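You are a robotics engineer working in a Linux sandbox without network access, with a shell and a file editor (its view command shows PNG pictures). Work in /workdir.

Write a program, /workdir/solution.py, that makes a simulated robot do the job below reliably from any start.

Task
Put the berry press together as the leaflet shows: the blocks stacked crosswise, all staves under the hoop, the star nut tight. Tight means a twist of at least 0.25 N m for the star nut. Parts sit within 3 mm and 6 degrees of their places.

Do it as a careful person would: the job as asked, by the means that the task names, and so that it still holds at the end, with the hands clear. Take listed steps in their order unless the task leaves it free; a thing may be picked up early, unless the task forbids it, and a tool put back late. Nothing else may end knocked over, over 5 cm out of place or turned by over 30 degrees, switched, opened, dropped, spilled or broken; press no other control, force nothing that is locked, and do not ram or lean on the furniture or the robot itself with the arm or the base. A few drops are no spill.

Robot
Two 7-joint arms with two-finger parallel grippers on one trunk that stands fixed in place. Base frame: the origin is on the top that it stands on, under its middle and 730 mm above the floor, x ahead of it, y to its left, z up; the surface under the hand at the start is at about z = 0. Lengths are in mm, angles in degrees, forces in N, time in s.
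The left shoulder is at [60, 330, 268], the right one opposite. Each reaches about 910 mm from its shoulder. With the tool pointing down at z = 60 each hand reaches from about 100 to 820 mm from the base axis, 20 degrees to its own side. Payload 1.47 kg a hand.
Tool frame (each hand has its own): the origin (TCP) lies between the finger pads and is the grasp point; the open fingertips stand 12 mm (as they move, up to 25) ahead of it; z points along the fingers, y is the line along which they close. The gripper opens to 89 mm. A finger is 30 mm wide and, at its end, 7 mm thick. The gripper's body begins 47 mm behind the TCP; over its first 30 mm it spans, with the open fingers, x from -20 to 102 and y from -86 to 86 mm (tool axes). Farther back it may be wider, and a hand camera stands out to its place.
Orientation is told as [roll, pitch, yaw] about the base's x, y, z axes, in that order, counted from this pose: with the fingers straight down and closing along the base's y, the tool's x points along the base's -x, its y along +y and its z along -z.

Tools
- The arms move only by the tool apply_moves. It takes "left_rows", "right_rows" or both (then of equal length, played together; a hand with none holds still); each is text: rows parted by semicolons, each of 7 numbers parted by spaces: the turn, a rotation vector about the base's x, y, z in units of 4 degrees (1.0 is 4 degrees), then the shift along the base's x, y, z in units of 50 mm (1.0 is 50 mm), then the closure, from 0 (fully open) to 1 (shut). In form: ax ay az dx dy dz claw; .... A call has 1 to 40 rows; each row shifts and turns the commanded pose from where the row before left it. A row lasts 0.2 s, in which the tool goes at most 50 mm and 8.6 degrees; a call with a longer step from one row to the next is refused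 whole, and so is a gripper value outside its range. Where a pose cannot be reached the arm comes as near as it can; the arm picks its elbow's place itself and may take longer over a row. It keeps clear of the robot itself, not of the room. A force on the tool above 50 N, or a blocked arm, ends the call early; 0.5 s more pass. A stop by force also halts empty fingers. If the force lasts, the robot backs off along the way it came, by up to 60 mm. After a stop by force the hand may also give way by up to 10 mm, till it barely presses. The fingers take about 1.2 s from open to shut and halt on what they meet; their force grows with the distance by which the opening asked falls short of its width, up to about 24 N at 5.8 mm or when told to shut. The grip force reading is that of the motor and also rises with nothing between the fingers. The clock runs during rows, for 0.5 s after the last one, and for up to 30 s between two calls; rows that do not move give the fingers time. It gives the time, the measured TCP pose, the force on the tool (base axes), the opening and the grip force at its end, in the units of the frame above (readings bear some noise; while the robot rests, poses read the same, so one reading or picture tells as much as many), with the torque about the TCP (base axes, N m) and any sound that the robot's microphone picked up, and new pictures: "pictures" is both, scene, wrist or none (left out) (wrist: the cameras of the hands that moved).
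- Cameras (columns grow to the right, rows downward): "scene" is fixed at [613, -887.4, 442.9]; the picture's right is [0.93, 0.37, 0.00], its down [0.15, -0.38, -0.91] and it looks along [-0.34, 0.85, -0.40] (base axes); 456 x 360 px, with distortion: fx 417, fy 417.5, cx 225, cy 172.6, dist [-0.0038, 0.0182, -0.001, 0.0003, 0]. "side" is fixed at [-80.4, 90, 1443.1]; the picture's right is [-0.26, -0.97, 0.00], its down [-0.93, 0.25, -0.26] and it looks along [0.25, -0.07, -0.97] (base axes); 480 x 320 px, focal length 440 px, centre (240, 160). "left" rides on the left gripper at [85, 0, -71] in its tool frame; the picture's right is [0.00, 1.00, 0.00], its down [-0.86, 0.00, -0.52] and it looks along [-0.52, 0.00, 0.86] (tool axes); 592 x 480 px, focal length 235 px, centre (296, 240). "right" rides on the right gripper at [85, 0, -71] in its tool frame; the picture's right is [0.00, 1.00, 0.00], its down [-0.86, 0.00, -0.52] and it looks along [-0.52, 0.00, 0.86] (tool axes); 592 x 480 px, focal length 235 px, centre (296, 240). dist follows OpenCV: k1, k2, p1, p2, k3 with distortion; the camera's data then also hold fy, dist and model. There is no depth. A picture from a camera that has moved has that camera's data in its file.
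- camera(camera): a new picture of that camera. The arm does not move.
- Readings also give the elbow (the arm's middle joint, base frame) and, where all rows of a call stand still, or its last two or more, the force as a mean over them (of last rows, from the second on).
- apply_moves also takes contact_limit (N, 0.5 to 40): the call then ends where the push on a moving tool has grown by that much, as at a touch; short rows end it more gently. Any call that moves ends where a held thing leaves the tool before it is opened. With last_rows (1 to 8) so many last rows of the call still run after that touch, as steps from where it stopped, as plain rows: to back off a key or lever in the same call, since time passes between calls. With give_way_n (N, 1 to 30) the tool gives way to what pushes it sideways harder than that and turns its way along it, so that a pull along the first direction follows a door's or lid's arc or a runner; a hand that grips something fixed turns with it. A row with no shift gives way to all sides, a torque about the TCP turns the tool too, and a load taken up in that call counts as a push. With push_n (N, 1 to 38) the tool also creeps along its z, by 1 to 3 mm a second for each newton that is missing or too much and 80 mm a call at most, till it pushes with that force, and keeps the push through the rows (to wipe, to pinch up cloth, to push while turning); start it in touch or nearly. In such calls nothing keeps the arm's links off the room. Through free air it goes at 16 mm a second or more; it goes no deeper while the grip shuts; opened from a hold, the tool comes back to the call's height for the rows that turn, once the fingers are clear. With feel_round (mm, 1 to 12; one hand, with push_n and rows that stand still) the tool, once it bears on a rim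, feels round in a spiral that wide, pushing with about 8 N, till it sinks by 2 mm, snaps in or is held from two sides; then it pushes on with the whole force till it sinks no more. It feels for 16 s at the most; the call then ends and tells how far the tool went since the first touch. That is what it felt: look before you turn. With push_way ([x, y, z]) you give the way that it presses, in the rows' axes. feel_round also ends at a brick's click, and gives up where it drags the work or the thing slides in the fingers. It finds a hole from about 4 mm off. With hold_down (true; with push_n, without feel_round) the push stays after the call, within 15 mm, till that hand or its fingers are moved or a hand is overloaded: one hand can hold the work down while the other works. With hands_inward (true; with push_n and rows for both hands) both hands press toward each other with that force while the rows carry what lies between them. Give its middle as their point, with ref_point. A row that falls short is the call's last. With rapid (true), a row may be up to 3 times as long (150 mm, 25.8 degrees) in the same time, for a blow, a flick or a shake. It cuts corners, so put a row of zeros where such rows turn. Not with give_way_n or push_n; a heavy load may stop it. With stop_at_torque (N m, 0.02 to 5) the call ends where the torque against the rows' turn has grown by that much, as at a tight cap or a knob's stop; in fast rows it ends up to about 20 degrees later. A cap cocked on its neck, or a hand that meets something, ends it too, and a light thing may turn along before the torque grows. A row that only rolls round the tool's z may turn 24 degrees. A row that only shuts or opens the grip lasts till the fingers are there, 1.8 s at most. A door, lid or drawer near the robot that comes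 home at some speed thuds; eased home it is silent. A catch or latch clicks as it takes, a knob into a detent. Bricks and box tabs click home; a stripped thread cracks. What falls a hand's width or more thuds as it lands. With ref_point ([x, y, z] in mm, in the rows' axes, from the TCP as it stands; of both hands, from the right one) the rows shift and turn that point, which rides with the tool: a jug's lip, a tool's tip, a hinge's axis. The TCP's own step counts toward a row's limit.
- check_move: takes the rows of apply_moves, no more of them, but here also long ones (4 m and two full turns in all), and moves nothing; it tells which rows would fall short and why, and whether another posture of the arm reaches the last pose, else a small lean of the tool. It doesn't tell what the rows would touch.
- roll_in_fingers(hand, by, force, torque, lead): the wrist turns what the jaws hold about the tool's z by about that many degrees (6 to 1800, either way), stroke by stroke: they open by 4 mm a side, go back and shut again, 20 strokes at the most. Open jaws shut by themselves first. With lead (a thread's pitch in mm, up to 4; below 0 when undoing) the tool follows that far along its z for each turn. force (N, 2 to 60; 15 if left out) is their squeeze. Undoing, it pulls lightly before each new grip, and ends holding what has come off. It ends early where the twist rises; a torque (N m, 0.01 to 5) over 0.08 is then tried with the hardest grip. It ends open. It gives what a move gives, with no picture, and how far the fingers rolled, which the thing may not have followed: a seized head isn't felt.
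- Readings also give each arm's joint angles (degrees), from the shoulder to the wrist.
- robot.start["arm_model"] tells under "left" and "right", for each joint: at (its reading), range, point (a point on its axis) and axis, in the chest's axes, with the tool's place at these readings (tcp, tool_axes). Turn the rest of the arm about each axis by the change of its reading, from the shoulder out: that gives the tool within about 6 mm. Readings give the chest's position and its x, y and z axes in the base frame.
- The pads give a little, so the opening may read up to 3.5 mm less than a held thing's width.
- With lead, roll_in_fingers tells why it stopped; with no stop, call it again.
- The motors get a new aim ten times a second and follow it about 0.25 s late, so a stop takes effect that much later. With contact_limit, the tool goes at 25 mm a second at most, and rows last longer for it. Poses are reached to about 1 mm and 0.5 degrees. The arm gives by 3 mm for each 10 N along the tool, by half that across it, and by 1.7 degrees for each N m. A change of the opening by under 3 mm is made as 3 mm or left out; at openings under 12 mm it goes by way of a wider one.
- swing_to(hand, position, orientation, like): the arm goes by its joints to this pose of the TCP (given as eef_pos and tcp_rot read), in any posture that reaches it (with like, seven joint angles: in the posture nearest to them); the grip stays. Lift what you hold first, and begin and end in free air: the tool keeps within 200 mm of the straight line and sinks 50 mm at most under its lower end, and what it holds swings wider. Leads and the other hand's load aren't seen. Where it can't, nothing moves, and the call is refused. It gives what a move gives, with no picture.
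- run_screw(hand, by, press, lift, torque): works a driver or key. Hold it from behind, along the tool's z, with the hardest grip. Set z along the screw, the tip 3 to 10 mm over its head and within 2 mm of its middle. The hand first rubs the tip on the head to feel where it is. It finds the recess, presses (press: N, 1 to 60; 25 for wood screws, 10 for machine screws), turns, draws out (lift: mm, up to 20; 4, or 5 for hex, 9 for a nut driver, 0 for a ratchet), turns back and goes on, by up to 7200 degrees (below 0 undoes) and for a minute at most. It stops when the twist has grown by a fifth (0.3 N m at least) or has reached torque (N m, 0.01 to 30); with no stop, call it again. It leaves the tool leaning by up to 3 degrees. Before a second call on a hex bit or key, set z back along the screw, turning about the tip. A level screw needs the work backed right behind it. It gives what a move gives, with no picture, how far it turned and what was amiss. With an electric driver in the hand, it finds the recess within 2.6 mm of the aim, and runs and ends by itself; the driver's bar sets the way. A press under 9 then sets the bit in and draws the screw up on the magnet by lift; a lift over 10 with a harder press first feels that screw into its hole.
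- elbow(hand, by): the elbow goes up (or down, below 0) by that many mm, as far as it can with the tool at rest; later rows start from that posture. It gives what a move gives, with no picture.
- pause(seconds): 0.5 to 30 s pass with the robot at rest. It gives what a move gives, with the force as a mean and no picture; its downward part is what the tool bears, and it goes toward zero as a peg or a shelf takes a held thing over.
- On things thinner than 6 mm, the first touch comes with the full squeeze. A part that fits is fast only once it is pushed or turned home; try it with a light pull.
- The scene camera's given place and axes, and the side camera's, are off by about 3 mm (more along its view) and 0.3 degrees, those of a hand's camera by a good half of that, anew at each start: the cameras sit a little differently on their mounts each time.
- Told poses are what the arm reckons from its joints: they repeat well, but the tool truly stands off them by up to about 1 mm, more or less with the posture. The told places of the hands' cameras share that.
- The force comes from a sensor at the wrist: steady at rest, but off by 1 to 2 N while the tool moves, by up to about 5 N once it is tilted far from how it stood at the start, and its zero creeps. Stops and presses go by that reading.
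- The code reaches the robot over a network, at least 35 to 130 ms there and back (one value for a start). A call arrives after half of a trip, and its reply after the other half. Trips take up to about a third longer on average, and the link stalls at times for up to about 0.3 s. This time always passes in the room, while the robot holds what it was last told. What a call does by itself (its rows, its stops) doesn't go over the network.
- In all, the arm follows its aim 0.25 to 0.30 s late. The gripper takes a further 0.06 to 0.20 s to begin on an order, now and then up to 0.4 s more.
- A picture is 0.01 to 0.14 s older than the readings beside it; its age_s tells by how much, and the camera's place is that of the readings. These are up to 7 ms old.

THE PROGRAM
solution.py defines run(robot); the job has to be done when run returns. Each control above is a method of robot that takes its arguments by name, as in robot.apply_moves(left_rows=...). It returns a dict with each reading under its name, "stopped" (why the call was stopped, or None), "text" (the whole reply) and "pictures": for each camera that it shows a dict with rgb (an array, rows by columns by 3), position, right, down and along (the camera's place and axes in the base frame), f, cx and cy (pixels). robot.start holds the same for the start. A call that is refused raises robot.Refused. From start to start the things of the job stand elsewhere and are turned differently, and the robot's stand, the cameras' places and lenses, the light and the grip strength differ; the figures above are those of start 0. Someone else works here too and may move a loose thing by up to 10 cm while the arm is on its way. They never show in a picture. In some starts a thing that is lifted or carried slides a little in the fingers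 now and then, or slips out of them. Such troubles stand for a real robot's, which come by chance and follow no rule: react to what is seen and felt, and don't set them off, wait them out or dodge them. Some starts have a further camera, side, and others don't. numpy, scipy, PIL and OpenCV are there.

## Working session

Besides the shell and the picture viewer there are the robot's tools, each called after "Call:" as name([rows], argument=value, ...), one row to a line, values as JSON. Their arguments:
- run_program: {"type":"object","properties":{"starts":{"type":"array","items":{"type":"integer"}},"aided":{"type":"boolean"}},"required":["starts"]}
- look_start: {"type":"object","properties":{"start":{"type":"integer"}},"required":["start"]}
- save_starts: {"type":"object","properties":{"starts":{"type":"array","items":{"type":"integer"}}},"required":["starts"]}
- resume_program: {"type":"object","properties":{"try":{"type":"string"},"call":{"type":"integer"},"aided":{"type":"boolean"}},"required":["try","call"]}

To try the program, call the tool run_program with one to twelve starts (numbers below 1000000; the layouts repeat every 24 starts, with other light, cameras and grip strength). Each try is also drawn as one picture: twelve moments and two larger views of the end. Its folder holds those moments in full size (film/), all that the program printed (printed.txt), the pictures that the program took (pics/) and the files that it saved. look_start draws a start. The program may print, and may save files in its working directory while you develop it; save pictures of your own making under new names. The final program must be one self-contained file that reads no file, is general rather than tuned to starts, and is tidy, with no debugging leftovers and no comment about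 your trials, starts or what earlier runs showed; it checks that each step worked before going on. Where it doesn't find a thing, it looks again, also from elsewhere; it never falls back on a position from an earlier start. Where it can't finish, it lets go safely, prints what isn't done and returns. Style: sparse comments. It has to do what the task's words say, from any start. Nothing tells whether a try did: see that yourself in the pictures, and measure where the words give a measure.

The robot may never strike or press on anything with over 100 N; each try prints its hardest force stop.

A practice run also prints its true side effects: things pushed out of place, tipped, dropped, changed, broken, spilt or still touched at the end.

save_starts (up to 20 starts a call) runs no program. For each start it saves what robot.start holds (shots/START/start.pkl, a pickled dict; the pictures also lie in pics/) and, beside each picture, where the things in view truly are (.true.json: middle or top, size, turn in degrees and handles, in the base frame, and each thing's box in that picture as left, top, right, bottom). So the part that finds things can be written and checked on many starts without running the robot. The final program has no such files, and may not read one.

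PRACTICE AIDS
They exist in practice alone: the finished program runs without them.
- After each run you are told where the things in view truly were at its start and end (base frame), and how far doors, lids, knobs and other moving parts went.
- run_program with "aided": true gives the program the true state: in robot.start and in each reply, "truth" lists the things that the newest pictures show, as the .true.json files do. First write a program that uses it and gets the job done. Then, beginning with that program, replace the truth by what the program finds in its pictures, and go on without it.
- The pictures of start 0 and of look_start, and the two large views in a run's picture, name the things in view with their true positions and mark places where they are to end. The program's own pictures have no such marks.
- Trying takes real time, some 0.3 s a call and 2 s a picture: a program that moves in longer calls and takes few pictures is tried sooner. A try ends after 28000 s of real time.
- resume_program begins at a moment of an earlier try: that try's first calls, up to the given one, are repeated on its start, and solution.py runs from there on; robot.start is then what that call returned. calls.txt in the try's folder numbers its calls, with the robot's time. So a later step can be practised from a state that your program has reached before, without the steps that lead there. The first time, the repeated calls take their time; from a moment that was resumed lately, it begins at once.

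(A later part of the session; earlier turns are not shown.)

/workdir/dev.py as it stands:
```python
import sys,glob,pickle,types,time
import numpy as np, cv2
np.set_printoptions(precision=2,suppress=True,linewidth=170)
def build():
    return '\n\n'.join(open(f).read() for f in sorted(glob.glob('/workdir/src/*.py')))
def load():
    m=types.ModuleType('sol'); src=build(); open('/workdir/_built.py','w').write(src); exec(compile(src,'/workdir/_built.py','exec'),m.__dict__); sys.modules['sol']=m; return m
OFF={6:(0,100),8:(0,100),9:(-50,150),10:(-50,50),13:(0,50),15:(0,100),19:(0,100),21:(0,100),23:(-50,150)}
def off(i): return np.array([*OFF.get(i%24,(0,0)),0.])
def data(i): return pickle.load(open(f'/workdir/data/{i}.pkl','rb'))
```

```bash
cd /workdir && cat src/i_watch.py src/h_pilot.py src/g_scene.py
```

```text
# ---------------------------------------------------------------- keeping watch

def station(x, y, pitch, yaw=0.0):
    R = hand_down(yaw, pitch)
    return Pose(vec(x, y, 330) - R @ CAMERA, R)


def stations(rows, ys, yaw):
    """A round of places to look from, there and back along the rows, on either side."""
    return [station(x, side * y, pitch, side * yaw) for side in (1, -1)
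            for k, (x, pitch) in enumerate(rows) for y in ys[::(-1) ** k]]


ROUNDS = [stations(((240, 35), (400, 12), (520, 25)), (410, 270, 130), 0),
          stations(((200, 40), (330, 30), (480, 15)), (480, 340, 200, 50), -30),
          stations(((280, 50), (420, -10)), (450, 300, 150, 20), 35)]
CALIBRATING_SIGHTS = (330, 0, 20), (230, 5, 30), (240, 35, -50), (230, 20, -110), (230, 10, 110), (320, 20, -60)
CHECKING_SIGHTS = (235, 25, -10), (235, 25, -90), (235, 25, -170), (235, -25, -90), (225, 0, -90)
TABLE = vec(-90, -600), vec(800, 600)
PRESS_FLOORS = 32, 43, 55, 81, 105

SLID = vec(4, 4, 0.15, 0.01, 0.01, 4)
NUDGED = vec(2, 2, 0.4, 0.6, 0.6, 2)
STANDING = vec(3, 3, 0.6, 0.2, 0.2, 0.6)
LOOSE = vec(3, 3, 3, 4, 4, 4)
HELD = vec(0.6, 0.4, 0.5, 0.15, 0.2, 0.7)
SUNK = vec(0.6, 0.4, 2, 0.15, 0.3, 0.7)
TURNED = vec(1.2, 0.4, 2, 0.15, 2, 0.7)


def there(thing, doubt=1.0):
    return thing.score > doubt * (0.21 if thing.shape is NUT else 0.32)


class Watch:
    """Finds the things and keeps the scene up to date."""

    def __init__(self, arms, scene, pilot):
        self.arms, self.scene, self.pilot = arms, scene, pilot
        self.reported = set()

    def others(self, thing):
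        return [other for other in self.scene.things if other is not thing]

    def tour(self, poses, arm=None):
        """Views from these poses, or from higher up where there is no room."""
        views = []
        for pose in poses:
            looker = arm or self.arms[int(pose.t[1] < 0)]
            points = self.pilot.planner.space(looker).points
            lifted = (pose.shifted(lift * EZ) for lift in (0, 30, 60, 90))
            pose = next((pose for pose in lifted if hand_gap(points, pose, FULL_OPENING) > 20), None)
            if pose and self.pilot.visit(looker, raised(pose)):
                if looker.opening < FULL_OPENING - 5:
                    looker.grip(FULL_OPENING)
                if pose.t[2] < looker.aim.t[2] - 3:
                    looker.move(pose, contact_limit=8)
                views.append(looker.look())
        return views

    def round_press(self, arm, sights, height):
        """Views of the press, each from a distance, a slant and a bearing."""
        poses = []
        for distance, slant, bearing in sights:
            R = hand_down(bearing * arm.side, 23 - slant)
            eye = self.scene.press.pose(height * EZ) - distance * turn(EZ, bearing * arm.side) @ turn(EY, -slant) @ -EZ
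            poses.append(Pose(eye - R @ CAMERA, R))
        return self.tour(poses, arm)

    def press_views(self, arm=None):
        arm = arm or self.arms[int(self.scene.press.pose.t[1] < 0)]
        return self.round_press(arm, CHECKING_SIGHTS, 85)

    def survey(self):
        """Finds the press, calibrates the cameras on it, and finds the tall leaflet before going near it."""
        scene, views = self.scene, []
        outer = [pose for pose in ROUNDS[0] if pose(CAMERA)[0] > 450]
        for poses in ROUNDS:
            views += self.tour([pose for pose in poses if pose(CAMERA)[0] < 450])
            scene.things += self.find_press(Search(views, TABLE))
            if not scene.missing(PRESS):
                break
        else:
            raise Trouble('the press was not found')
        close = [view for arm in self.arms[::-1] for view in self.round_press(arm, CALIBRATING_SIGHTS, RING_TOP)]
        calibrate([scene.press], views + close, [], [LEVEL])
        self.search(Search(views, TABLE), [BOARD])
        for poses in [outer] + ROUNDS[1:]:
            views += self.tour(poses)
            self.search(Search(views, TABLE), [UNDERLAY])
            if not scene.missing(UNDERLAY):
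                break
        else:
            raise Trouble('the mat was not found')
        for board in scene.all(BOARD):
            fit(board, views, spans=(12, 10, 8, 6, 4, 3, 2, 2))
        balance(views, scene.mat)
        found = self.search(self.over_table(views))
        things = [thing for thing in scene.things if thing.shape is not STAND]
        scene.shift_press(scene.press.pose)
        scene.mat.pose.t[2] = 0
        calibrate(things, views + close, scene.things, [SLIDING if t.shape in (PRESS, UNDERLAY) else ANY for t in things])
        for thing in found:
            self.settle(thing, views)
        if not self.complete():
            self.find_missing(rounds=ROUNDS[1:], views=views)

    def find_press(self, search):
        """The press, turned so that its spout matches too."""
        found = search.find(PRESS, 1, self.scene.all(STAND))
        rivals = [Thing(PRESS, press.pose @ spin) for press in found for spin in spins(36)]
        for rival in rivals:
            fit(rival, search.views, (), LEVEL, (4, 3, 2))
        return sorted(rivals, key=lambda rival: rival.score)[-1:]

    def complete(self):
        return not any(self.scene.missing(shape) for shape in (RACK, BOARD, *PARTS))

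    def over_table(self, views):
        middle = self.scene.mat.pose.t[:2]
        return Search(views, (middle - (400, 480), middle + (345, 480)))

    def over_press(self, views):
        middle = self.scene.press.pose.t[:2]
        return Search(views, (middle - 125, middle + 125), PRESS_FLOORS)

    def search(self, search, shapes=(RACK, BOARD, *PARTS), hints=()):
        """Adds the missing things that the search turns up."""
        scene, count = self.scene, len(self.scene.things)
        for shape in shapes:
            if scene.missing(shape) and len(search.views) > 2:
                scene.things += search.find(shape, scene.missing(shape), scene.things, hints)
        return scene.things[count:]

    def settle(self, thing, views):
        """Refines the pose, and lays the thing level if it looks so."""
        others = self.others(thing)
        fit(thing, views, others, LOOSE, (3, 2, 2))
        if thing.shape is BLOCK:
            polish(thing, views, others)
        sunk = (self.scene.ground(thing.skin, 4) - thing.skin[:, 2]).max()
        if sunk > 0.5:
            thing.pose = thing.pose.shifted(EZ * (sunk - 0.5))
            fit(thing, views, others, SLID, (3, 2, 2))
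        righting = lying(thing.pose.R) @ thing.pose.R.T
        thing.level = False
        if norm(rotvec(righting)) < 6:
            rival = Thing(thing.shape, thing.pose.turned(righting, thing.middle))
            drop = rival.skin[:, 2].min() - self.scene.ground(rival.skin).max()
            rival.pose = rival.pose.shifted(-EZ * drop * (abs(drop) < 4))
            fit(rival, views, others, SLID, (3, 2, 2))
            if rival.score > thing.score - (0.1 if thing.shape is NUT else 0.025):
                thing.pose, thing.score, thing.level = rival.pose, rival.score, True

    def gone(self, things, views, doubt=1.0):
        """Those of the things that these views should show, and don't."""
        gone = []
        for thing in things:
            near = [view for view in views if norm(view.pose.t - thing.middle) < 400]
            if near and not thing.seat and thing.shape not in (STAND, UNDERLAY, BOARD):
                probe = Thing(thing.shape, thing.pose)
                match = fit(probe, near, self.others(thing), NUDGED, (3, 2, 2))
                if match.coverage > 0.3 and not there(probe, doubt):
                    gone.append(thing)
        return gone

    def confirm(self, arm, view):
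        """Makes sure that nothing under the hand has been moved."""
        if arm.load:
            view.mask(arm.load.skin)
        near = [thing for thing in self.scene.parts if thing is not arm.load and (thing, thing.moves) not in self.reported
                and norm((thing.middle - arm.pose.t)[:2]) < 200]
        gone = self.gone(near, [view], 0.7)
        if gone:
            self.reported.update((thing, thing.moves) for thing in gone)
            raise Lost(gone)

    def refine(self, thing, views):
        """Refines the pose, also from a little nearer and farther, which looks much the same."""
        others, sideways = self.others(thing), np.cross(views[-1].tool.R[:, 1], EZ)
        matches = [fit(Thing(thing.shape, thing.pose.shifted(by * sideways)), views, others, SLID if thing.level else NUDGED, (6, 5, 4, 3, 2, 2))
                   for by in (0, -7, 7)]
        best = max(matches, key=lambda match: max(0.45, match.thing.score + 0.05) if match is matches[0] else match.thing.score)
        thing.score = best.thing.score
        if there(thing):
            thing.pose = best.thing.pose
        elif best.coverage > 0.15:
            raise Lost([thing])

    def review(self, thing, views):
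        """Refines the pose, also if the thing has tilted; false if it is not there."""
        others, rival = self.others(thing), Thing(thing.shape, thing.pose)
        fit(thing, views, others, SLID if thing.level else NUDGED, (5, 4, 3, 2, 2))
        fit(rival, views, others, ANY, (8, 8, 6, 4, 3, 2, 2))
        if rival.score > max(thing.score + 0.12, 0.45) and max(misfit(rival, thing.pose)) > 3.5:
            thing.pose, thing.score, thing.level = rival.pose, rival.score, False
        return there(thing, 0.8)

    def refine_press(self, views):
        """The pose of the press as these views show it."""
        press = self.scene.press
        probe = Thing(PRESS, press.pose)
        fit(probe, views, self.others(press), STANDING, (5, 4, 3, 2, 2))
        if not there(probe):
            raise Lost([press])
        self.scene.shift_press(probe.pose)
        return probe.pose

    def follow_load(self, arm, view):
        """Finds how the load sits in the fingers, also after it has slid or turned between the pads."""
        thing, tool = arm.load, view.tool
        others, start, closing = self.others(thing), thing.pose, tool.R[:, 1]
        pads = tool(EZ * (reach(arm.opening) - 10))

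        def held(pose, spread, spans):
            match = fit(Thing(thing.shape, pose), [view], others, spread, spans, tool.R)
            return match.thing, match.score_across(closing) + match.thing.score if len(match.index) >= 10 else np.nan

        best, firm = held(start, HELD, (6, 5, 4, 3, 2, 2))
        if firm < 0.9:
            downs, worth = (-EZ, -tool.R @ arm.taken.hand.R[2]), 0
            tilts = range(-36, 37, 4) if norm(np.cross(thing.middle - pads, EZ)) > 8 else range(-6, 7, 3)
            for down, depth, tilt in itertools.product(downs[:1 + (angle(*downs) > 8)], range(0, 21, 3), tilts):
                pose = start.turned(turn(closing, tilt), pads).shifted(depth * down)
                rival, score = held(pose, TURNED if tilt else SUNK, (5, 3, 2))
                value = score - 0.25 * bool(tilt) - 0.15 * abs(tilt) / tilts.stop
                if score > (max(0.95, 1.75 * firm) if tilt else max(0.88, firm + 0.25)) and value > worth:
                    best, worth = rival, value
        thing.pose, thing.score = best.pose, best.score
        arm.hold = tool.inv() @ thing.pose

    def audit(self, views):
        """Checks the parts that lie open in the press, and looks there for missing ones."""
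        scene = self.scene
        press = self.refine_press(views)
        for thing in scene.exposed():
            if len(Match(thing, views, scene.things).index) > 60 and not self.review(thing, views):
                scene.things.remove(thing)
        for thing in self.search(self.over_press(views), PARTS):
            self.settle(thing, views)
        scene.assign_seats(press)

    def find_missing(self, places=(), rounds=ROUNDS, views=()):
        """Looks for what has moved or is missing: near these places first, then all over, then from elsewhere.

        Things at these places, and in later rounds all poor matches, have to prove themselves anew.
        """
        scene, tours, views, doubted = self.scene, list(rounds), list(views), []
        if len(places):
            near = [pose for pose in tours[0] if norm(np.array(places)[:, :2] - pose(CAMERA)[:2]).min() < 250]
            tours[:1] = near, [pose for pose in tours[0] if pose not in near]
        for k, poses in enumerate(tours):
            views += self.tour(poses)
            gone = self.gone(scene.things, views)
            for press in self.find_press(Search(views, TABLE)) if scene.press in gone else ():
                scene.shift_press(press.pose)
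            doubted += [thing for thing in scene.parts if not thing.seat and thing not in scene.intruders()
                        and (thing.score < 0.6 if k else any(norm(place - thing.middle) < 60 for place in places))]
            scene.things = [thing for thing in scene.things if thing not in gone + doubted or thing.shape is PRESS]
            for thing in self.search(self.over_table(views), hints=doubted):
                self.settle(thing, views)
                thing.moves = max((old.moves for old in doubted if norm(old.middle - thing.middle) < 40), default=0)
            by_press = any(norm((place - scene.press.pose.t)[:2]) < 170 for place in places)
            if not k and (by_press or not self.complete()):
                self.audit(self.press_views())
            if self.complete():
                return
# ---------------------------------------------------------------- getting about

class Pilot:
    """Takes one arm at a time through free air, while the other waits out of the way."""

    DETOURS = vec((0, 0, 0), (0, 0, 50), (0, 0, 110), (-70, 0, 50), (70, 0, 50), (-70, 0, 130), (0, 0, 180))

    def __init__(self, planner):
        self.planner = planner

    @staticmethod
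    def rise(arm):
        top = raised(arm.aim, arm.carried)
        if top.t[2] > arm.aim.t[2] + 8:
            arm.go(top)

    def park(self, arm):
        self.rise(arm)
        if not self.swing(arm, arm.home, arm.home_joints):
            raise Trouble(f'no clear way back for the {arm.name} arm')

    def make_way(self, arm):
        for other in self.planner.arms:
            if other is not arm:
                self.park(other)
        self.rise(arm)

    def fly(self, arm, pose, joints):
        self.make_way(arm)
        if not self.swing(arm, pose, joints, 1):
            self.park(arm)
            if not self.swing(arm, pose, joints, 2):
                raise Trouble(f'no clear way for the {arm.name} arm')

    def visit(self, arm, pose):
        """Takes the empty hand to a pose in whatever posture; false if that is out of reach."""
        self.make_way(arm)
        points = self.planner.space(arm).points
        path = [arm.aim.toward(pose, share) for share in np.linspace(0.1, 0.9, 9)]
        if all(hand_gap(points, step, FULL_OPENING) > 20 for step in path) and arm.reaches(pose):
            if not arm.move(pose, pace=40):
                raise Trouble(f'the {arm.name} hand was stopped on its way')
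            if max(arm.pose.gap(pose)) < 2:
                return True
        (joints,), (reached,) = arm.chain.solve([pose])
        return reached and self.swing(arm, pose, joints, 2)

    @staticmethod
    def clearance(space, start, end, slack=0.0):
        """The room to spare when the joints turn evenly from one posture to the other; less is asked near the ends."""
        arm = space.arm
        joints = np.linspace(start, end, 4 + int(np.abs(end - start).max() / 4))
        t, R, _, _ = arm.chain.forward(joints)
        skin = np.r_[hand_corners(arm.opening).reshape(-1, 3), arm.carried[::15]] @ R.transpose(0, 2, 1) + t[:, None]
        room = space.tall.query(skin, distance_upper_bound=80)[0].min(1)
        for k in np.flatnonzero(room < 80):
            room[k] = min(room[k], hand_gap(space.tall.data, Pose(t[k], R[k]), arm.opening))
        gaps = np.array([np.minimum(room, 30), space.link_gap(joints), skin[..., 2].min(1)])
        travel = norm(skin[:, None] - skin[[0, -1]]).max(2)
        near_ends = (gaps[:, None, [0, -1]] - 4 + travel / 12).min(2)
        return (gaps - np.minimum(near_ends, vec(28, 20, CRUISE - 15)[:, None] - slack)).min()

    def swing(self, arm, pose, joints, depth=3):
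        """Goes there by the joints, with detours where needed; false if no way is found."""
        space = self.planner.space(arm, [arm.load])
        if max(arm.pose.gap(pose)) < 2 or self.clearance(space, arm.joints, joints, 0 if depth else 15) >= 0 and arm.swing(pose, joints):
            return True
        middle = (arm.joints + joints) / 2
        poses = [arm.chain.pose(middle).shifted(by) for by in self.DETOURS]
        vias = [(min(self.clearance(space, arm.joints, via), self.clearance(space, via, joints), 0), via_pose, via)
                for via_pose, via, reached in zip(poses, *arm.chain.solve(poses, middle)) if reached]
        if not depth or not vias:
            return False
        return self.swing(arm, *max(vias, key=lambda via: via[0])[1:], depth - 1) and self.swing(arm, pose, joints, depth - 1)
# ---------------------------------------------------------------- the scene

class Stage:
    """One step of the leaflet, with seats in the press's frame.

    A part is lined up at hover over its seat and let go no higher than drop. A guided one has to enter something.
    """

    def __init__(self, name, shape, seats, hover, drop=2.5, guided=True):
        self.name, self.shape, self.seats = name, shape, seats
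        self.hover, self.drop, self.guided = hover, drop, guided


class Goal(Pose):
    """Where a part is let go over its seat."""

    def __init__(self, pose, stage, seat):
        super().__init__(pose.t + stage.drop * EZ, pose.R)
        self.stage, self.seat = stage, seat


BLOCK_OFFSET = 21.0
STAGES = [Stage('strainer', STRAINER, [flat(0, 0, SLOT_FLOOR)], 104, 4),
          Stage('half plates', PLATE, [flat(0, 0, 31.6, yaw) for yaw in (-90, 90)], 23, 10.3),
          Stage('lower blocks', BLOCK, [flat(0, y, 60.6) for y in both_ways(BLOCK_OFFSET)], 10, guided=False),
          Stage('upper blocks', BLOCK, [flat(x, 0, 86.6, 90) for x in both_ways(BLOCK_OFFSET)], 10, guided=False),
          Stage('thrust disc', DISC, [flat(0, 0, 99.6)], 32, 5),
          Stage('staves', STAVE, [Pose(polar(SLOT_RADIUS, a, SLOT_FLOOR + 50), turn(EZ, a + 90)) for a in range(0, 360, 36)], 21, 5),
          Stage('hoop', HOOP, [flat(0, 0, SLOT_FLOOR + 85)], 22, 5),
          Stage('star nut', NUT, [flat(0, 0, 109.6)], 22, 14.5)]
GOOD_FIT, ALLOWED_FIT = (2.2, 4.5), (3.5, 6.5)
PARTS = (HOOP, STRAINER, DISC, PLATE, BLOCK, STAVE, NUT)


class Scene:
    def __init__(self):
        self.things = [Thing(STAND, Pose())]

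    def all(self, shape):
        return [thing for thing in self.things if thing.shape is shape]

    def missing(self, shape):
        return shape.count - len(self.all(shape))

    @property
    def press(self):
        return self.all(PRESS)[0]

    @property
    def mat(self):
        return self.all(UNDERLAY)[0]

    @property
    def parts(self):
        return [thing for thing in self.things if thing.shape in PARTS]

    def ground(self, points, inset=0.0):
        return MAT * (np.abs(self.mat.pose.local(points)[..., :2]) < MAT_HALF - inset).all(-1)

    def open_seats(self, stage):
        return [seat for seat in stage.seats if not any(thing.seat is seat for thing in self.things)]

    def undone(self):
        return [stage for stage in STAGES if self.open_seats(stage)]

    def goals(self, stage):
        return [Goal(self.press.pose @ seat @ spin, stage, seat) for seat in self.open_seats(stage) for spin in SPINS[stage.shape]]

    def intruders(self, but=None):
        """The parts that lie in the press, but not in a seat; the topmost first."""
        inside = [thing for thing in self.parts
                  if not thing.seat and thing is not but and norm(self.press.pose.local(thing.skin)[:, :2]).min() < 82]
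        return sorted(inside, key=lambda thing: -thing.middle[2])

    def exposed(self):
        """The parts in the press that lie open to view and can have been knocked out of place."""
        k = STAGES.index(self.undone()[0])
        seats = STAGES[k].seats + (STAGES[k - 1].seats if STAGES[k - 1].shape in (BLOCK, STAVE) else [])
        return [thing for thing in self.parts if thing.seat in seats] + self.intruders()

    def assign_seats(self, press):
        """Counts an exposed part as seated if it lies in a seat, and the steps before are done."""
        former = {thing: thing.seat for thing in self.exposed()}
        for thing in former:
            thing.seat = None
        for stage in self.undone():
            for seat, thing in itertools.product(self.open_seats(stage), former):
                limits = ALLOWED_FIT if former[thing] is seat else GOOD_FIT
                if thing.shape is stage.shape and np.less(misfit(thing, press @ seat), limits).all():
                    thing.seat = seat
            if self.open_seats(stage):
                return

    def shift_press(self, pose):
        pose = flat(*pose.t[:2], MAT, heading(pose.R[:, 0]))
        change, self.press.pose = pose @ self.press.pose.inv(), pose
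        for thing in self.things:
            if thing.seat:
                thing.pose = change @ thing.pose
```

```bash
cd /workdir && cat src/a_base.py src/b_arm.py; ls runs/035_start18/ov | sed -n 1,400p | grep -E '^03(1|2)' 
```

```text
"""Assembles the berry press as its leaflet shows, guided by the hand cameras and the wrist force."""
import collections
import contextlib
import functools
import itertools

import cv2
import numpy as np
from scipy.spatial import cKDTree
from scipy.spatial.transform import Rotation

HANDS = ('left', 'right')
EX, EY, EZ = np.eye(3)
DOWN = np.diag([-1.0, 1.0, -1.0])


class Trouble(Exception):
    """A step did not work out."""


class Lost(Trouble):
    """Things are not where, or as, they were thought to be."""

    def __init__(self, things):
        super().__init__('could not make out or take hold of: ' + (', '.join(thing.shape.name for thing in things) or 'a part'))
        self.things = things


# ---------------------------------------------------------------- geometry

def vec(*values):
    return np.array(values, float)


def norm(v):
    return np.linalg.norm(v, axis=-1)


def unit(v):
    return v / (norm(v)[..., None] + 1e-12)


def turn(axis, degrees):
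    return Rotation.from_rotvec(unit(np.asarray(axis, float)) * np.radians(degrees)).as_matrix()


def rotvec(R):
    return Rotation.from_matrix(R).as_rotvec(degrees=True)


def from_rotvec(degrees):
    return Rotation.from_rotvec(degrees, degrees=True).as_matrix()


def angle(a, b):
    return np.degrees(np.arccos(np.clip(unit(a) @ unit(b), -1, 1)))


def heading(v):
    return np.degrees(np.arctan2(v[1], v[0]))


def polar(radius, degrees, z=0.0):
    a = np.radians(degrees)
    return np.stack(np.broadcast_arrays(radius * np.cos(a), radius * np.sin(a), z), -1)


class Pose:
    def __init__(self, t=(0, 0, 0), R=np.eye(3)):
        self.t = np.array(t, float)
        self.R = np.array(R, float)

    def __call__(self, points):
        return np.asarray(points, float) @ self.R.T + self.t

    def __matmul__(self, other):
        return Pose(self(other.t), self.R @ other.R)

    def local(self, points):
        return (np.asarray(points, float) - self.t) @ self.R

    def inv(self):
        return Pose(-self.t @ self.R, self.R.T)

    def shifted(self, by):
        return Pose(self.t + by, self.R)

    def turned(self, R, about):
        return Pose(about + R @ (self.t - about), R @ self.R)

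    def toward(self, other, share):
        step = from_rotvec(rotvec(other.R @ self.R.T) * share)
        return Pose(self.t + (other.t - self.t) * share, step @ self.R)

    def gap(self, other):
        return norm(other.t - self.t), norm(rotvec(other.R @ self.R.T))


def flat(x, y, z, yaw=0.0):
    return Pose((x, y, z), turn(EZ, yaw))


def hand_down(yaw, pitch=0.0):
    return turn(EZ, yaw) @ turn(EY, pitch) @ DOWN


def box_distance(points, half):
    d = np.abs(points) - half
    return norm(np.maximum(d, 0)) + np.minimum(d.max(-1), 0)
# ---------------------------------------------------------------- arms

FULL_OPENING = 89.0
LINK_RADIUS, SELF_GAP = 55.0, 58.0
SPHERE = np.concatenate([polar(np.cos(a), np.arange(0, 360, 24), np.sin(a)) for a in np.linspace(-1.2, 1.2, 7)])
CAMERA = vec(85, 0, -71)


def reach(opening):
    """How far the fingertips stand ahead of the TCP."""
    return np.sqrt(55.0 ** 2 - (opening / 2 - 9) ** 2) - 30


def hand_at(tip, R, opening):
    return Pose(tip - R[:, 2] * reach(opening), R)


class Chain:
    """Kinematics of one arm, for many postures at once."""

    def __init__(self, start, name):
        model = start['arm_model'][name]
        chest = Pose(start['chest position'], np.transpose(start['chest axes']))
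        self.home = vec(*model['at'])
        self.limits = np.array(model['range'], float)
        self.points = chest(model['point'])
        self.axes = unit(np.array(model['axis'], float) @ chest.R.T)
        self.skew = np.cross(np.eye(3), self.axes[:, None, :])
        self.tool = Pose(chest(model['tcp']), Rotation.from_matrix(chest.R @ np.transpose(model['tool_axes'])).as_matrix())

    def forward(self, joints):
        a = np.radians(joints - self.home)[..., None, None]
        turns = np.eye(3) + np.sin(a) * self.skew + (1 - np.cos(a)) * (self.skew @ self.skew)
        R, t = np.tile(np.eye(3), (len(joints), 1, 1)), np.zeros((len(joints), 3))
        points, axes = np.empty((2, len(joints), 7, 3))
        for i in range(7):
            points[:, i], axes[:, i] = R @ self.points[i] + t, R @ self.axes[i]
            R = R @ turns[:, i]
            t = points[:, i] - R @ self.points[i]
        return R @ self.tool.t + t, R @ self.tool.R, points, axes

    def pose(self, joints):
        t, R, _, _ = self.forward(joints[None])
        return Pose(t[0], R[0])

    def solve(self, poses, seed=None):
        """Elbow-up postures for these tool poses, and whether each is reached."""
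        goal_t, goal_R = np.array([p.t for p in poses]), np.array([p.R for p in poses])
        if seed is None:
            joints = np.tile(vec(0, -10, 0, 115, 0, 70, 0), (len(poses), 1))
            for i, wanted in ((0, goal_t - 200 * goal_R[:, :, 2] - self.points[0]), (6, goal_R[:, :, 0] + 0.5 * goal_R[:, :, 2])):
                t, R, _, axes = self.forward(joints)
                now = R[:, :, 0] if i else t - self.points[0]
                joints[:, i] += np.sign(axes[:, i, 2]) * (heading(wanted.T) - heading(now.T))
                joints[:, i] = (joints[:, i] + 180) % 360 - 180
        else:
            joints = np.broadcast_to(seed, (len(poses), 7)).astype(float)
        for step in range(40):
            t, R, points, axes = self.forward(joints)
            error = np.c_[(goal_t - t) / 300, np.radians(rotvec(goal_R @ R.transpose(0, 2, 1)))]
            J = np.concatenate([np.cross(axes, t[:, None] - points) / 300, axes], 2)
            J[:, 6] *= (np.abs(joints[:, 6:]) < 170) | (joints[:, 6:] * np.sum(J[:, 6] * error, 1, keepdims=True) < 0)
            inverse = J @ np.linalg.inv(J.transpose(0, 2, 1) @ J + 3e-4 * np.eye(6))
            change = np.degrees(inverse @ error[..., None])
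            if seed is None and step < 25:
                wish = -joints * vec(0, 0, 0.5, 0, 0.1, 0, 0)
                change += (np.eye(7) - inverse @ J.transpose(0, 2, 1)) @ wish[..., None]
            size = np.abs(change).max(1)
            joints += change[..., 0] * np.minimum(1, 20 / (size + 1e-9))
            joints = np.clip(joints, self.limits[:, 0] + 4, self.limits[:, 1] - 4)
            if size.max() < 0.02:
                break
        return joints, norm(error) < 0.004


def links(points):
    """Middles of the balls that fill an arm, from the shoulder out."""
    joints = points[:, [1, 2, 3, 5, 6]]
    return np.concatenate([np.linspace(joints[:, k], joints[:, k + 1], n, axis=1) for k, n in enumerate((8, 2, 9, 3))], 1)


class Arm:
    def __init__(self, robot, name):
        self.robot, self.name = robot, name
        self.side = 1 if name == 'left' else -1
        self.chain, self.mount = Chain(robot.start, name), Mount()
        self.claw, self.width = 0.0, 0.0
        self.load = self.hold = self.taken = None
        self.shunned = []
        self.home = Pose((270, 470 * self.side, 350), hand_down(-80 * self.side))
        self.home_joints = self.chain.solve([self.home])[0][0]
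        balls = links(self.chain.forward(self.home_joints[None])[2])[0]
        balls = np.r_[balls, balls[:1] - np.outer((40, 80, 120), EZ)]
        self.home_skin = np.r_[(balls[:, None] + (LINK_RADIUS + SELF_GAP) * SPHERE).reshape(-1, 3),
                               self.home(hand_corners(FULL_OPENING).reshape(-1, 3))]
        self.read(robot.start)
        self.aim = self.pose

    def read(self, reply):
        def value(key):
            return np.array(reply[f'{self.name}_{key}'], float)

        self.pose = Pose(value('eef_pos'), Rotation.from_euler('xyz', value('tcp_rot'), degrees=True).as_matrix() @ DOWN)
        self.joints, self.opening = value('joint angles'), float(value('opening'))
        self.force, self.stopped = value('wrist_force'), reply.get('stopped')
        if self.load:
            self.load.pose = self.pose @ self.hold
        return reply

    @property
    def carried(self):
        return self.hold(self.load.shape.skin) if self.load else np.empty((0, 3))

    @property
    def empty(self):
        return self.opening < self.width - 5

    @contextlib.contextmanager
    def trying(self, hand):
        """A hand pose that leads to trouble is not planned again."""
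        try:
            yield
        except Trouble:
            if not (self.load and self.empty):
                self.shunned.append(hand)
            raise

    def rows(self, poses):
        steps = [np.r_[rotvec(b.R @ a.R.T) / 4, (b.t - a.t) / 50, self.claw] for a, b in zip(poses, poses[1:])]
        return {f'{self.name}_rows': ';'.join(' '.join(f'{v:.5f}' for v in step) for step in steps)}

    def move(self, *path, pace=30.0, rest=0, **options):
        """Goes straight through these poses, at so many mm a row; true if nothing stopped the arm."""
        poses = [self.aim]
        for goal, step in zip(path, np.broadcast_to(pace, len(path))):
            start = poses[-1]
            distance, degrees = start.gap(goal)
            count = int(max(1, np.ceil(distance / step), np.ceil(degrees / min(8, 1 + step / 4))))
            poses += [start.toward(goal, (k + 1) / count) for k in range(count)]
        poses += poses[-1:] * rest
        for first in range(0, len(poses) - 1, 40):
            part = poses[first:first + 41]
            self.read(self.robot.apply_moves(**self.rows(part), **options))
            self.aim = self.pose if 'push_n' in options else part[-1]
            if self.stopped:
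                passed = [a.toward(b, share) for a, b in zip(part, part[1:]) for share in np.linspace(0, 1, 11)]
                nearest = min(passed, key=lambda pose: sum(pose.gap(self.pose)))
                self.aim = nearest if nearest.gap(self.pose)[0] < 4 else self.pose
                return False
        return True

    def shift(self, by, **options):
        return self.move(self.aim.shifted(by), **options)

    def go(self, *path, **options):
        """A move through free air that has to arrive."""
        if not self.move(*path, **options) or max(self.pose.gap(path[-1])) > 3:
            raise Trouble(f'the {self.name} hand did not get through')

    def reaches(self, *path):
        return 'every row is in reach' in self.robot.check_move(**self.rows([self.aim, *path]))['text']

    def set_opening(self, opening):
        """The fingers go there with the next move."""
        self.claw = float(np.clip(1 - opening / FULL_OPENING, 0, 1))

    def grip(self, opening):
        self.set_opening(opening)
        self.move(rest=1)

    def swing(self, pose, joints):
        angles = Rotation.from_matrix(pose.R @ DOWN).as_euler('xyz', degrees=True)
        try:
            self.read(self.robot.swing_to(hand=self.name, position=pose.t.tolist(), orientation=angles.tolist(), like=joints.tolist()))
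        except self.robot.Refused:
            return False
        self.aim = pose
        if self.stopped or max(self.pose.gap(pose)) > 4:
            self.aim = self.pose
            raise Trouble(f'the {self.name} arm was stopped on its way')
        return True

    def roll(self, by, **options):
        self.read(self.robot.roll_in_fingers(hand=self.name, by=by, force=20, **options))
        self.aim = self.pose
        self.set_opening(self.opening)

    def look(self):
        picture = self.robot.camera(camera=self.name)['pictures'][self.name]
        return View(picture, self.mount, self.pose, self.opening)
0311.view
0311_refine.jpg
0319.view
0319_load.jpg
0324.view
0324_load.jpg
0329.view
0329_load.jpg
```

View /workdir/runs/035_start18/ov/0319_load.jpg

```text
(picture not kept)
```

```bash
cd /workdir && ./lg 035_start18 345 370 all; ./lg 035_start23 240 260 all
```

```text
 345   638  754    load block (225.5 93.6 182.2) y-179.9 t0.2 sc0.17 in hand (-0.1 0.1 -0.2) (0.0 0.0 0.1) ERR(3.5 -0.4 7.2) true y0.0 t48
 346   645  763       . apply r (211.0 93.9 67.3) (0.0 45.1 -179.5) F (-0.3 -1.4 1.6) op 22.1 j7 140 stopped in row 5 (right hand): TOUCH
 346   645  763 TROUBLE the block has met something too early
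 347   646  766       . apply r (211.0 94.0 67.3) (0.0 45.1 -179.5) F (-0.3 -1.3 0.5) op 22.1 j7 140 
 347   646  766   REPLAN put 0
 348   648  769       . apply r (211.9 93.6 198.0) (0.0 45.1 -179.5) F (0.3 -0.6 0.1) op 22.1 j7 120 
 350   648  770    load block (226.0 93.3 182.6) y-179.9 t0.2 sc0.15 in hand (0.2 -0.0 0.3) (0.0 -0.0 -0.0) ERR(3.0 -0.7 7.6) true y0.0 t48
 351   654  779       . apply r (211.5 94.0 67.5) (0.0 45.1 -179.5) F (-0.4 -0.7 0.7) op 22.1 j7 140 stopped in row 5 (right hand): TOUCH
 351   654  779 TROUBLE the block has met something too early
 352   655  781       . apply r (211.5 94.0 67.4) (0.0 45.1 -179.5) F (-0.2 -0.6 0.6) op 22.1 j7 140 
 352   655  781 ABORT 6 seated, best 6
 352   655  781 END undone ['upper blocks', 'thrust disc', 'staves', 'hoop', 'star nut'] robot time 624
 240   404  492       . apply r (290.9 47.1 81.1) (0.1 -30.0 90.2) F (-1.1 0.5 0.8) op 74.0 j7 79 stopped in row 10 (right hand): TOUCH
 240   404  492   LOWER  calls 1 height -0.2 side (0.0 0.0)
 240   404  492   TRIM 0 (0.3 0.1 -0.2) (0.3 0.1 -0.2)
 241   405  495       . apply r (291.0 47.1 81.1) (0.1 -30.0 90.2) F (-0.8 0.4 0.3) op 86.0 j7 79 
 242   407  496       . apply r (290.5 46.9 130.8) (0.1 -29.9 90.2) F (-0.6 0.1 0.1) op 86.0 j7 98 
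 243   407  497    refine block (291.7 54.4 68.4) y-179.7 t0.1 sc0.69L moved (0.9 0.4 0.1) 0.2 ERR(0.7 -0.6 -0.6) true y0.0 t0 True
 243   407  497    press moved (-0.0 -0.1 0.0) 0.02 (290.5 74.8 7.8 0.0 -0.1 0.1)
 243   407  497   CHECK block (291.7 54.4 68.4) y-179.7 t0.1 sc0.69L seated (1.4 0.2) ERR(0.7 -0.6 -0.6) true y0.0 t0 
 243   407  498 PLAN upper blocks 1.2s block (19.5 -243.5 12.9) y157.6 t0.0 sc0.77L right ASIDE to (285.0 275.0 20.7) gap 9.1 25.8 cost 14.0 1.5 4.9 w 22 op 37 34 tilt 45 45
 244   410  500       . apply r (290.8 46.6 197.4) (0.1 -29.9 90.2) F (-0.6 0.6 0.2) op 86.0 j7 114 
 245   411  501       . apply r (290.7 47.0 197.4) (-0.2 -29.7 90.3) F (-0.7 0.3 0.3) op 37.2 j7 115 
 246   411  501    REFUSED swing_to it found no way there; nothing moved
 247   415  503       . swing r (270.0 -470.0 350.0) (-0.1 0.0 80.1) F (-0.6 0.5 0.3) op 37.2 j7 66 
 248   419  506       . swing r (2.2 -236.4 200.2) (-0.1 44.9 157.6) F (-0.4 0.3 0.5) op 37.2 j7 166 
 249   419  506    CHECK right hand would fall short: row 1, 2 (row 1: the arm would meet the robot's body; short by 28.0 mm and 0.0 degrees; no clear posture reaches the last pose from here)
 249   419  506 TROUBLE the block is out of reach this way
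 249   419  508 PLAN upper blocks 1.6s block (19.5 -243.5 12.9) y157.6 t0.0 sc0.77L right ASIDE to (284.9 375.0 20.6) gap 3.0 18.7 cost 26.0 1.5 7.4 w 74 op 89.0 86 tilt 60 60
 250   422  510       . apply r (2.2 -236.2 200.2) (0.0 44.9 157.5) F (-0.4 0.4 0.6) op 88.7 j7 166 
 251   427  515       . swing r (269.9 -470.4 350.0) (0.0 -0.2 79.9) F (-0.3 0.4 0.2) op 88.7 j7 66 
 252   427  515    REFUSED swing_to it found no way there; nothing moved
 253   430  517       . swing r (222.3 -232.0 242.6) (-27.3 -12.8 -101.9) F (-0.4 0.5 0.3) op 88.7 j7 -52 
 254   430  518    REFUSED swing_to it found no way there; nothing moved
 255   433  520       . swing r (117.5 -193.9 210.1) (-40.2 22.1 -26.4) F (-0.5 0.7 0.2) op 88.7 j7 -112 
 256   433  520    REFUSED swing_to it found no way there; nothing moved
 256   433  520 TROUBLE no clear way for the right arm
 256   433  539 PLAN upper blocks 19.0s block (171.8 350.4 21.0) y99.8 t0.0 sc0.79L left ASIDE to (224.9 355.0 20.6) gap 9.7 30.0 cost 17.1 7.1 8.6 w 22 op 37 34 tilt 45 45
 257   454  549       . swing r (269.8 -470.9 350.1) (-0.1 -0.2 79.9) F (-0.5 0.4 0.3) op 88.7 j7 66 
 258   456  550       . apply l (270.5 470.3 349.9) (0.3 -0.1 -80.0) F (0.3 0.0 -0.3) op 37.2 j7 66 
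 259   458  552       . swing l (179.1 311.3 196.5) (0.0 44.9 -80.2) F (0.4 0.2 -0.3) op 37.2 j7 155 
```

```bash
cd /workdir && cp -r src /tmp/src_ctx8 && cat t_load.py && cat harness.py | sed -n 1,140p && cat solution.py && cat rl.py | head -60
```

```text
import sys
from rl import *
def tr(t,truth):
    L=[k for k in truth if NAME.get(k['name']) is t.shape]
    if not L: return None
    k=min(L,key=lambda k:norm(np.array(k['centre'])-t.middle))
    if norm(t.middle-k['centre'])>30: return None
    a=angle(t.pose.R[:,2],EZ); f=lambda x:min(x,180-x)
    return np.r_[t.middle-k['centre'],f(a)-f(k['tilt'])]
for run in sys.argv[1:]:
  N=0;TT=0
  for n in numbers(run):
    if not os.path.exists(f'runs/{run}/ov/%04d_load.jpg'%n): continue
    try: J,arm,v=scene_at(run,n)
    except Exception as e: continue
    t=arm.load; h=arm.hold; e0=tr(t,v.truth); T=time.time()
    J.watch.follow_load(arm,v); e=tr(t,v.truth); d=arm.hold(t.shape.middle)-h(t.shape.middle); r=rotvec(arm.hold.R@h.R.T); N+=1; TT+=time.time()-T
    if norm(d)>float(os.environ.get("M",1.8)) or norm(r)>1.5 or e is not None and (norm(e[:3])>3 or abs(e[3])>2): print(run,n,t.shape.name,'sc %.2f'%t.score,'moved',f1(d),f1(r),'err',e0 is not None and f1(e0),'->',e is not None and f1(e))
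  print(run,N,'%.2fs each'%(TT/max(N,1)))
import os
os.environ.setdefault('OMP_NUM_THREADS','1')
import sys; sys.path.insert(0,'/workdir')
import dev,pickle,cv2,time,traceback,functools,numpy as np
cv2.setNumThreads(1)
S=dev.load(); globals().update({k:v for k,v in S.__dict__.items() if not k.startswith('__')})
open('built.py','w').write(dev.build())
LOG=open('log.txt','w'); T0=time.time(); ST=dict(n=0,t=0,truth={},pic=0,rt=0,job=None,view=None)
os.makedirs('ov',exist_ok=True)
def log(*a): print('%4d %5.0f %4.0f'%(ST['n'],ST['t'],time.time()-T0),*a,file=LOG,flush=True)
NAME={'round strainer':STRAINER,'half pressing plate':PLATE,'press block':BLOCK,'red thrust disc':DISC,'basket stave':STAVE}
def f1(v): return '('+' '.join('%.1f'%x for x in np.ravel(v))+')'
def desc(t):
    R=t.pose.R; return '%s %s y%.1f t%.1f sc%.2f%s'%(t.shape.name,f1(t.middle),heading(R[:,0]),angle(R[:,2],EZ),t.score,'L' if t.level else '')
def err(t):
    L=[k for k in ST['truth'] if NAME.get(k['name']) is t.shape]
    if not L: return ''
    k=min(L,key=lambda k:norm(np.array(k['centre'])-t.middle)); e=t.middle-k['centre']
    if norm(e)>25: return ''
    return 'ERR%s true y%s t%s'%(f1(e),k['yaw'],k['tilt'])
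class Proxy:
    def __init__(s,r): s.r=r; s.start=r.start; s.Refused=r.Refused
    def __getattr__(s,name):
        f=getattr(s.r,name)
        def call(**k):
            t=time.time(); ST['n']+=1
            try: r=f(**k)
            except s.r.Refused as e:
                log('   REFUSED',name,str(e)[:200]); raise
            ST['rt']+=time.time()-t; ST['t']=r.get('time',ST['t'])
            if name=='camera': ST['truth']=r.get('truth',[])
            hand=k.get('hand') or k.get('camera') or ('left' if 'left_rows' in k else 'right')
            if name=='check_move':
                if 'every row is in reach' not in r['text']: log('   CHECK',r['text'][:300])
            elif name!='camera':
                log('      .',name[:5],hand[0],f1(r[hand+'_eef_pos']),f1(r[hand+'_tcp_rot']),'F',f1(r[hand+'_wrist_force']),'op',r[hand+'_opening'],'j7 %.0f'%r[hand+'_joint angles'][6],(r.get('stopped') or '').replace('the force on the tool changed by as much as was asked','TOUCH').split('; the commanded')[0][:160])
                snd=[v for kk,v in r.items() if 'sound' in kk or 'heard' in kk]
                if snd: log('   SOUND',snd)
            return r
        return call
COL={'stave':(0,255,0),'block':(255,255,0),'base':(0,255,255)}
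def overlay(view,tag,things=None):
    allt=ST['job'].scene.things; s=2
    im=cv2.resize(view.rgb[...,::-1],None,fx=s,fy=s,interpolation=cv2.INTER_CUBIC)
    for t in things or allt:
        if not len(t.shape.points): continue
        m=Match(t,[view],allt)
        for u,v in view.project(t.pose(t.shape.points[m.index])):
            cv2.circle(im,(int(((u+.5)*s-.5)*16),int(((v+.5)*s-.5)*16)),16,COL.get(t.shape.name,(255,0,255)),-1,cv2.LINE_AA,4)
    cv2.imwrite('ov/%04d_%s.jpg'%(view.n,tag),im,[1,88])
def dump(tag):
    J=ST['job']
    d=dict(things=[(t.shape.name,t.pose.t,t.pose.R,t.score,t.level,t.moves,[(i,j) for i,st in enumerate(STAGES) for j,q in enumerate(st.seats) if q is t.seat]) for t in J.scene.things],
        arms=[dict(error=a.mount.error.copy(),white=a.mount.white,claw=a.claw,aim=(a.aim.t,a.aim.R),load=J.scene.things.index(a.load) if a.load in J.scene.things else None,hold=a.hold and (a.hold.t,a.hold.R),width=a.width) for a in J.arms],start={k:v for k,v in J.robot.start.items() if k!='pictures'})
    pickle.dump(d,open('ov/%04d_%s.state'%(ST['n'],tag),'wb'))
def wrap(cls,name,before=None,after=None):
    raw=cls.__dict__[name]; static=isinstance(raw,staticmethod); f=raw.__func__ if static else raw
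    def g(*a,**k):
        c=before(*a,**k) if before else None
        try: r=f(*a,**k)
        except Trouble as e:
            if after: after(c,e,*a,**k)
            raise
        if after: after(c,r,*a,**k)
        return r
    setattr(cls,name,staticmethod(g) if static else g)
def a_look(c,v,arm):
    v.n=ST['n']; ST['view']=v
    pickle.dump(dict(jpg=cv2.imencode('.png',v.rgb)[1],told=(v.told.t,v.told.R),f=v.f,centre=v.centre,tool=(v.tool.t,v.tool.R),opening=arm.opening,hand=arm.name,error=arm.mount.error.copy(),white=arm.mount.white,truth=ST['truth'],hold=arm.load and (arm.load.shape.name,arm.hold.t,arm.hold.R,arm.taken.hand.R),things=[(t.shape.name,t.pose.t,t.pose.R,t.level,bool(t.seat)) for t in ST['job'].scene.things]),open('ov/%04d.view'%v.n,'wb'))
wrap(Arm,'look',after=a_look)
def a_survey(c,r,w,*a,**k):
    log('SURVEY',r or '',[f1(a.mount.error*[1,1,1,10,10,10]) for a in w.arms],'missing',[(s.name,w.scene.missing(s)) for s in (RACK,BOARD,*PARTS) if w.scene.missing(s)])
    for t in w.scene.things[1:]:
        if t not in c: log('    ',desc(t),err(t))
wrap(Watch,'survey',lambda w:[],a_survey)
wrap(Watch,'find_missing',lambda w,*a,**k:(log('FIND',a and a[0]),list(w.scene.things))[1],a_survey)
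def a_gone(c,r,w,things,views,*a):
    if r: log('  GONE',[desc(t) for t in r]); overlay(views[-1],'gone')
wrap(Watch,'gone',after=a_gone)
def a_refine(c,r,w,t,views):
    log('   refine',desc(t),'moved',f1(t.pose.t-c.t),'%.1f'%c.gap(t.pose)[1],err(t),r or ''); overlay(views[-1],'refine',[t])
wrap(Watch,'refine',lambda w,t,v:t.pose,a_refine)
wrap(Watch,'review',lambda w,t,v:t.pose,a_refine)
wrap(Watch,'audit',lambda w,v:log('AUDIT',len(v)),lambda c,r,w,v:[log('    ',desc(t),'seat' if t.seat else 'LOOSE',err(t),r or '') for t in w.scene.parts if norm((t.middle-w.scene.press.pose.t)[:2])<110 and not t.seat])
def a_press(c,r,w,views): log('   press moved',f1(w.scene.press.pose.t-c.t),'%.2f'%c.gap(w.scene.press.pose)[1],r if isinstance(r,Exception) else f1(np.r_[r.t,rotvec(r.R)]))
wrap(Watch,'refine_press',lambda w,v:w.scene.press.pose,a_press)
def a_load(c,r,w,arm,view):
    d=arm.hold@c.inv(); t=arm.load
    log('   load',desc(t),'in hand',f1(arm.hold(t.shape.middle)-c(t.shape.middle)),f1(rotvec(d.R)),err(t)); overlay(view,'load',[t,w.scene.press])
wrap(Watch,'follow_load',lambda w,arm,v:arm.hold,a_load)
def a_plan(c,m,j,st):
    if isinstance(m,Exception): return log('PLAN failed',st.name,m)
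    if isinstance(m,Shove): return log('PLAN shove ASIDE %.1fs'%(time.time()-c),desc(m.thing),m.arm.name,f1(m.by),'gap %.1f'%m.pick.gap)
    log('PLAN',st.name,'%.1fs'%(time.time()-c),desc(m.thing),m.arm.name,'final' if isinstance(m.put.pose,Goal) else 'ASIDE','to',f1(m.put.pose.t),'gap %.1f %.1f'%(m.pick.gap,m.put.gap),'cost %.1f %.1f %.1f'%(m.pick.cost,m.pick.grasp.cost,m.put.cost),'w',m.pick.grasp.width,'op',m.pick.opening,m.put.opening,'tilt %d %d'%(angle(m.pick.hand.R[:,2],-EZ),angle(m.put.hand.R[:,2],-EZ)))
wrap(Job,'plan',lambda j,st:(dump('plan'),time.time())[1],a_plan)
def a_lower(c,r,j,arm,target,stage): log('  LOWER',r or '','calls',ST['n']-c[0],'height %.1f'%(arm.load.pose.t[2]-target.t[2]),'side',f1((arm.aim.t-c[1])[:2]))
wrap(Job,'lower',lambda j,arm,*a:(ST['n'],arm.aim.t),a_lower)
def a_check(c,r,j,arm,t,seat):
    log('  CHECK',desc(t),'seated' if t.seat else 'NOT SEATED' if seat else 'aside',f1(misfit(t,j.scene.press.pose@seat)) if seat else '',err(t),r or '')
wrap(Job,'check',after=a_check)
class Abort(Exception): pass
def b_step(j,st):
    n=sum(bool(t.seat) for t in j.scene.parts); ST['best']=max(ST.get('best',0),n); ST.setdefault('cnt',collections.Counter())[n]+=1
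    if n<ST['best']-ST.get('back',2) or ST['cnt'][n]>ST.get('limit',9) or n>=ST.get('upto',99): raise Abort('%d seated, best %d'%(n,ST['best']))
wrap(Job,'step',b_step,lambda c,r,*a:r and log('TROUBLE',r))
wrap(Job,'recover',after=lambda c,r,*a:r and log('TROUBLE in recover',r))
wrap(Planner,'put_down',lambda p,arm,goals:log('  REPLAN put',len(goals)))
def b_roll(*a,**k):
    if ST.get('noroll'): raise Abort('nut engaged')
wrap(Arm,'roll',b_roll)
wrap(Job,'feel_top',after=lambda c,r,*a:log('  NUT TOP',r))
AIM=open('aim.txt','w')
wrap(Arm,'move',after=lambda c,r,a,*p,**k:print(ST['n'],a.name,int(r is True),int('contact_limit' in k),int(bool(a.load)),*np.round(np.r_[a.aim.t,a.pose.t-a.aim.t,rotvec(a.pose.R@a.aim.R.T)],2),file=AIM,flush=True))
wrap(Job,'trim',lambda j,arm,t:(ST['n'],arm.load.pose.t-t.t),lambda c,r,j,arm,t:log('  TRIM',ST['n']-c[0],f1(c[1]),f1(arm.load.pose.t-t.t)))
init=Job.__init__
def init2(s,r): init(s,r); ST['job']=s
Job.__init__=init2
SH={s.name:s for s in (STAND,PRESS,UNDERLAY,RACK,BOARD,HOOP,STRAINER,DISC,PLATE,NUT,BLOCK,STAVE)}
def restore(J,d):
    J.scene.things[:]=[]
    for n,t,R,sc,lv,mv,seat in d['things']:
        k=Thing(SH[n],Pose(t,Rotation.from_matrix(R).as_matrix()),sc); k.level,k.moves=lv,mv; k.seat=STAGES[seat[0][0]].seats[seat[0][1]] if seat else None; J.scene.things.append(k)
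    J.scene.shift_press(J.scene.press.pose)
    for k in J.scene.things:
        if k.seat and 'snap' in ST: k.pose=J.scene.press.pose@k.seat
    for a,e in zip(J.arms,d['arms']):
        a.mount.error,a.mount.white,a.claw,a.aim,a.width=e['error'],e['white'],e['claw'],Pose(*e['aim']),e['width']
        a.aim=a.pose if max(a.aim.gap(a.pose))>3 else a.aim
        if e['load'] is not None: a.load,a.hold=J.scene.things[e['load']],Pose(*e['hold'])
def main(robot,state=None):
    robot=Proxy(robot)
    if state:
        d=pickle.load(open(state,'rb')); robot.start={**d['start'],**robot.start}; ST['n']=int(os.path.basename(state)[:4])
        Watch.survey=lambda w:restore(ST['job'],d)
    try: S.run(robot)
    except Abort as e:
        log('ABORT',e); print('ABORT',e)
    except Exception:
        log('CRASH',traceback.format_exc()); print('CRASH')
    log('END','undone',[s.name for s in ST['job'].scene.undone()],'robot time %.0f'%ST['rt'])
exec(open('/workdir/harness.py').read())
ST['limit']=7
ST['noroll']=True
def run(robot): main(robot)
from vt import *
import glob,os
def f1(v): return '('+' '.join('%.1f'%x for x in np.ravel(v))+')'
class FR:
    def __init__(s,st): s.start=st
def state(run,n):
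    f=[f for f in sorted(glob.glob(f'runs/{run}/ov/*.state')) if int(os.path.basename(f)[:4])<=n][-1]
    d=pickle.load(open(f,'rb')); J=Job(FR(d['start'])); J.scene.things[:]=[]
    for n,t,R,sc,lv,mv,seat in d['things']:
        k=Thing(SH[n],Pose(t,R),sc); k.level,k.moves=lv,mv; k.seat=STAGES[seat[0][0]].seats[seat[0][1]] if seat else None; J.scene.things.append(k)
    for a,e in zip(J.arms,d['arms']):
        a.mount.error,a.mount.white,a.claw,a.aim,a.width=e['error'],e['white'],e['claw'],Pose(*e['aim']),e['width']
    return J
def view(run,n,J=None):
    d=pickle.load(open(f'runs/{run}/ov/%04d.view'%n,'rb')); t,R=d['told']
    if J: m=J.arms[HANDS.index(d['hand'])].mount
    else: m=Mount(); m.error,m.white=d['error'],d['white']
    v=View(dict(position=t,right=R[:,0],down=R[:,1],along=R[:,2],f=d['f'],cx=d['centre'][0]+.5,cy=d['centre'][1]+.5,rgb=cv2.imdecode(d['jpg'],1)),m,Pose(*d['tool']),d['opening']); v.truth=d['truth']; v.hand=d['hand']; v.n=n
    return v
def numbers(run): return [int(os.path.basename(f)[:4]) for f in sorted(glob.glob(f'runs/{run}/ov/*.view'))]
def near(J,p,shape=None): return min([t for t in J.scene.things if shape in (None,t.shape)],key=lambda t:norm(t.middle-p))
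def scene_at(run,n):
    """job with the scene as it was at view n, and the view"""
    d=pickle.load(open(f'runs/{run}/ov/%04d.view'%n,'rb')); J=state(run,max(n,int(os.path.basename(sorted(glob.glob(f'runs/{run}/ov/*.state'))[0])[:4])))
    J.scene.things[:]=[]
    for nm,t,R,lv,seat in d['things']:
        k=Thing(SH[nm],Pose(t,R)); k.level=lv; k.seat=seat or None; J.scene.things.append(k)
    v=view(run,n,J); arm=J.arms[HANDS.index(d['hand'])]; arm.pose=arm.aim=v.tool; arm.opening=d['opening']; arm.load=None
    if d['hold']:
        nm,t,R,TR=d['hold']; arm.hold=Pose(t,R); arm.load=near(J,(v.tool@arm.hold)(SH[nm].middle),SH[nm]); arm.load.pose=v.tool@arm.hold
        arm.taken=Way(Pose(R=TR),Grasp(Pose(),0),0)
    return J,arm,v
NAME={'round strainer':STRAINER,'half pressing plate':PLATE,'press block':BLOCK,'red thrust disc':DISC,'basket stave':STAVE}
def err(t,truth):
    L=[k for k in truth if NAME.get(k['name']) is t.shape]
    if not L: return None
    k=min(L,key=lambda k:norm(np.array(k['centre'])-t.middle)); e=t.middle-k['centre']
    return e if norm(e)<30 else None
```

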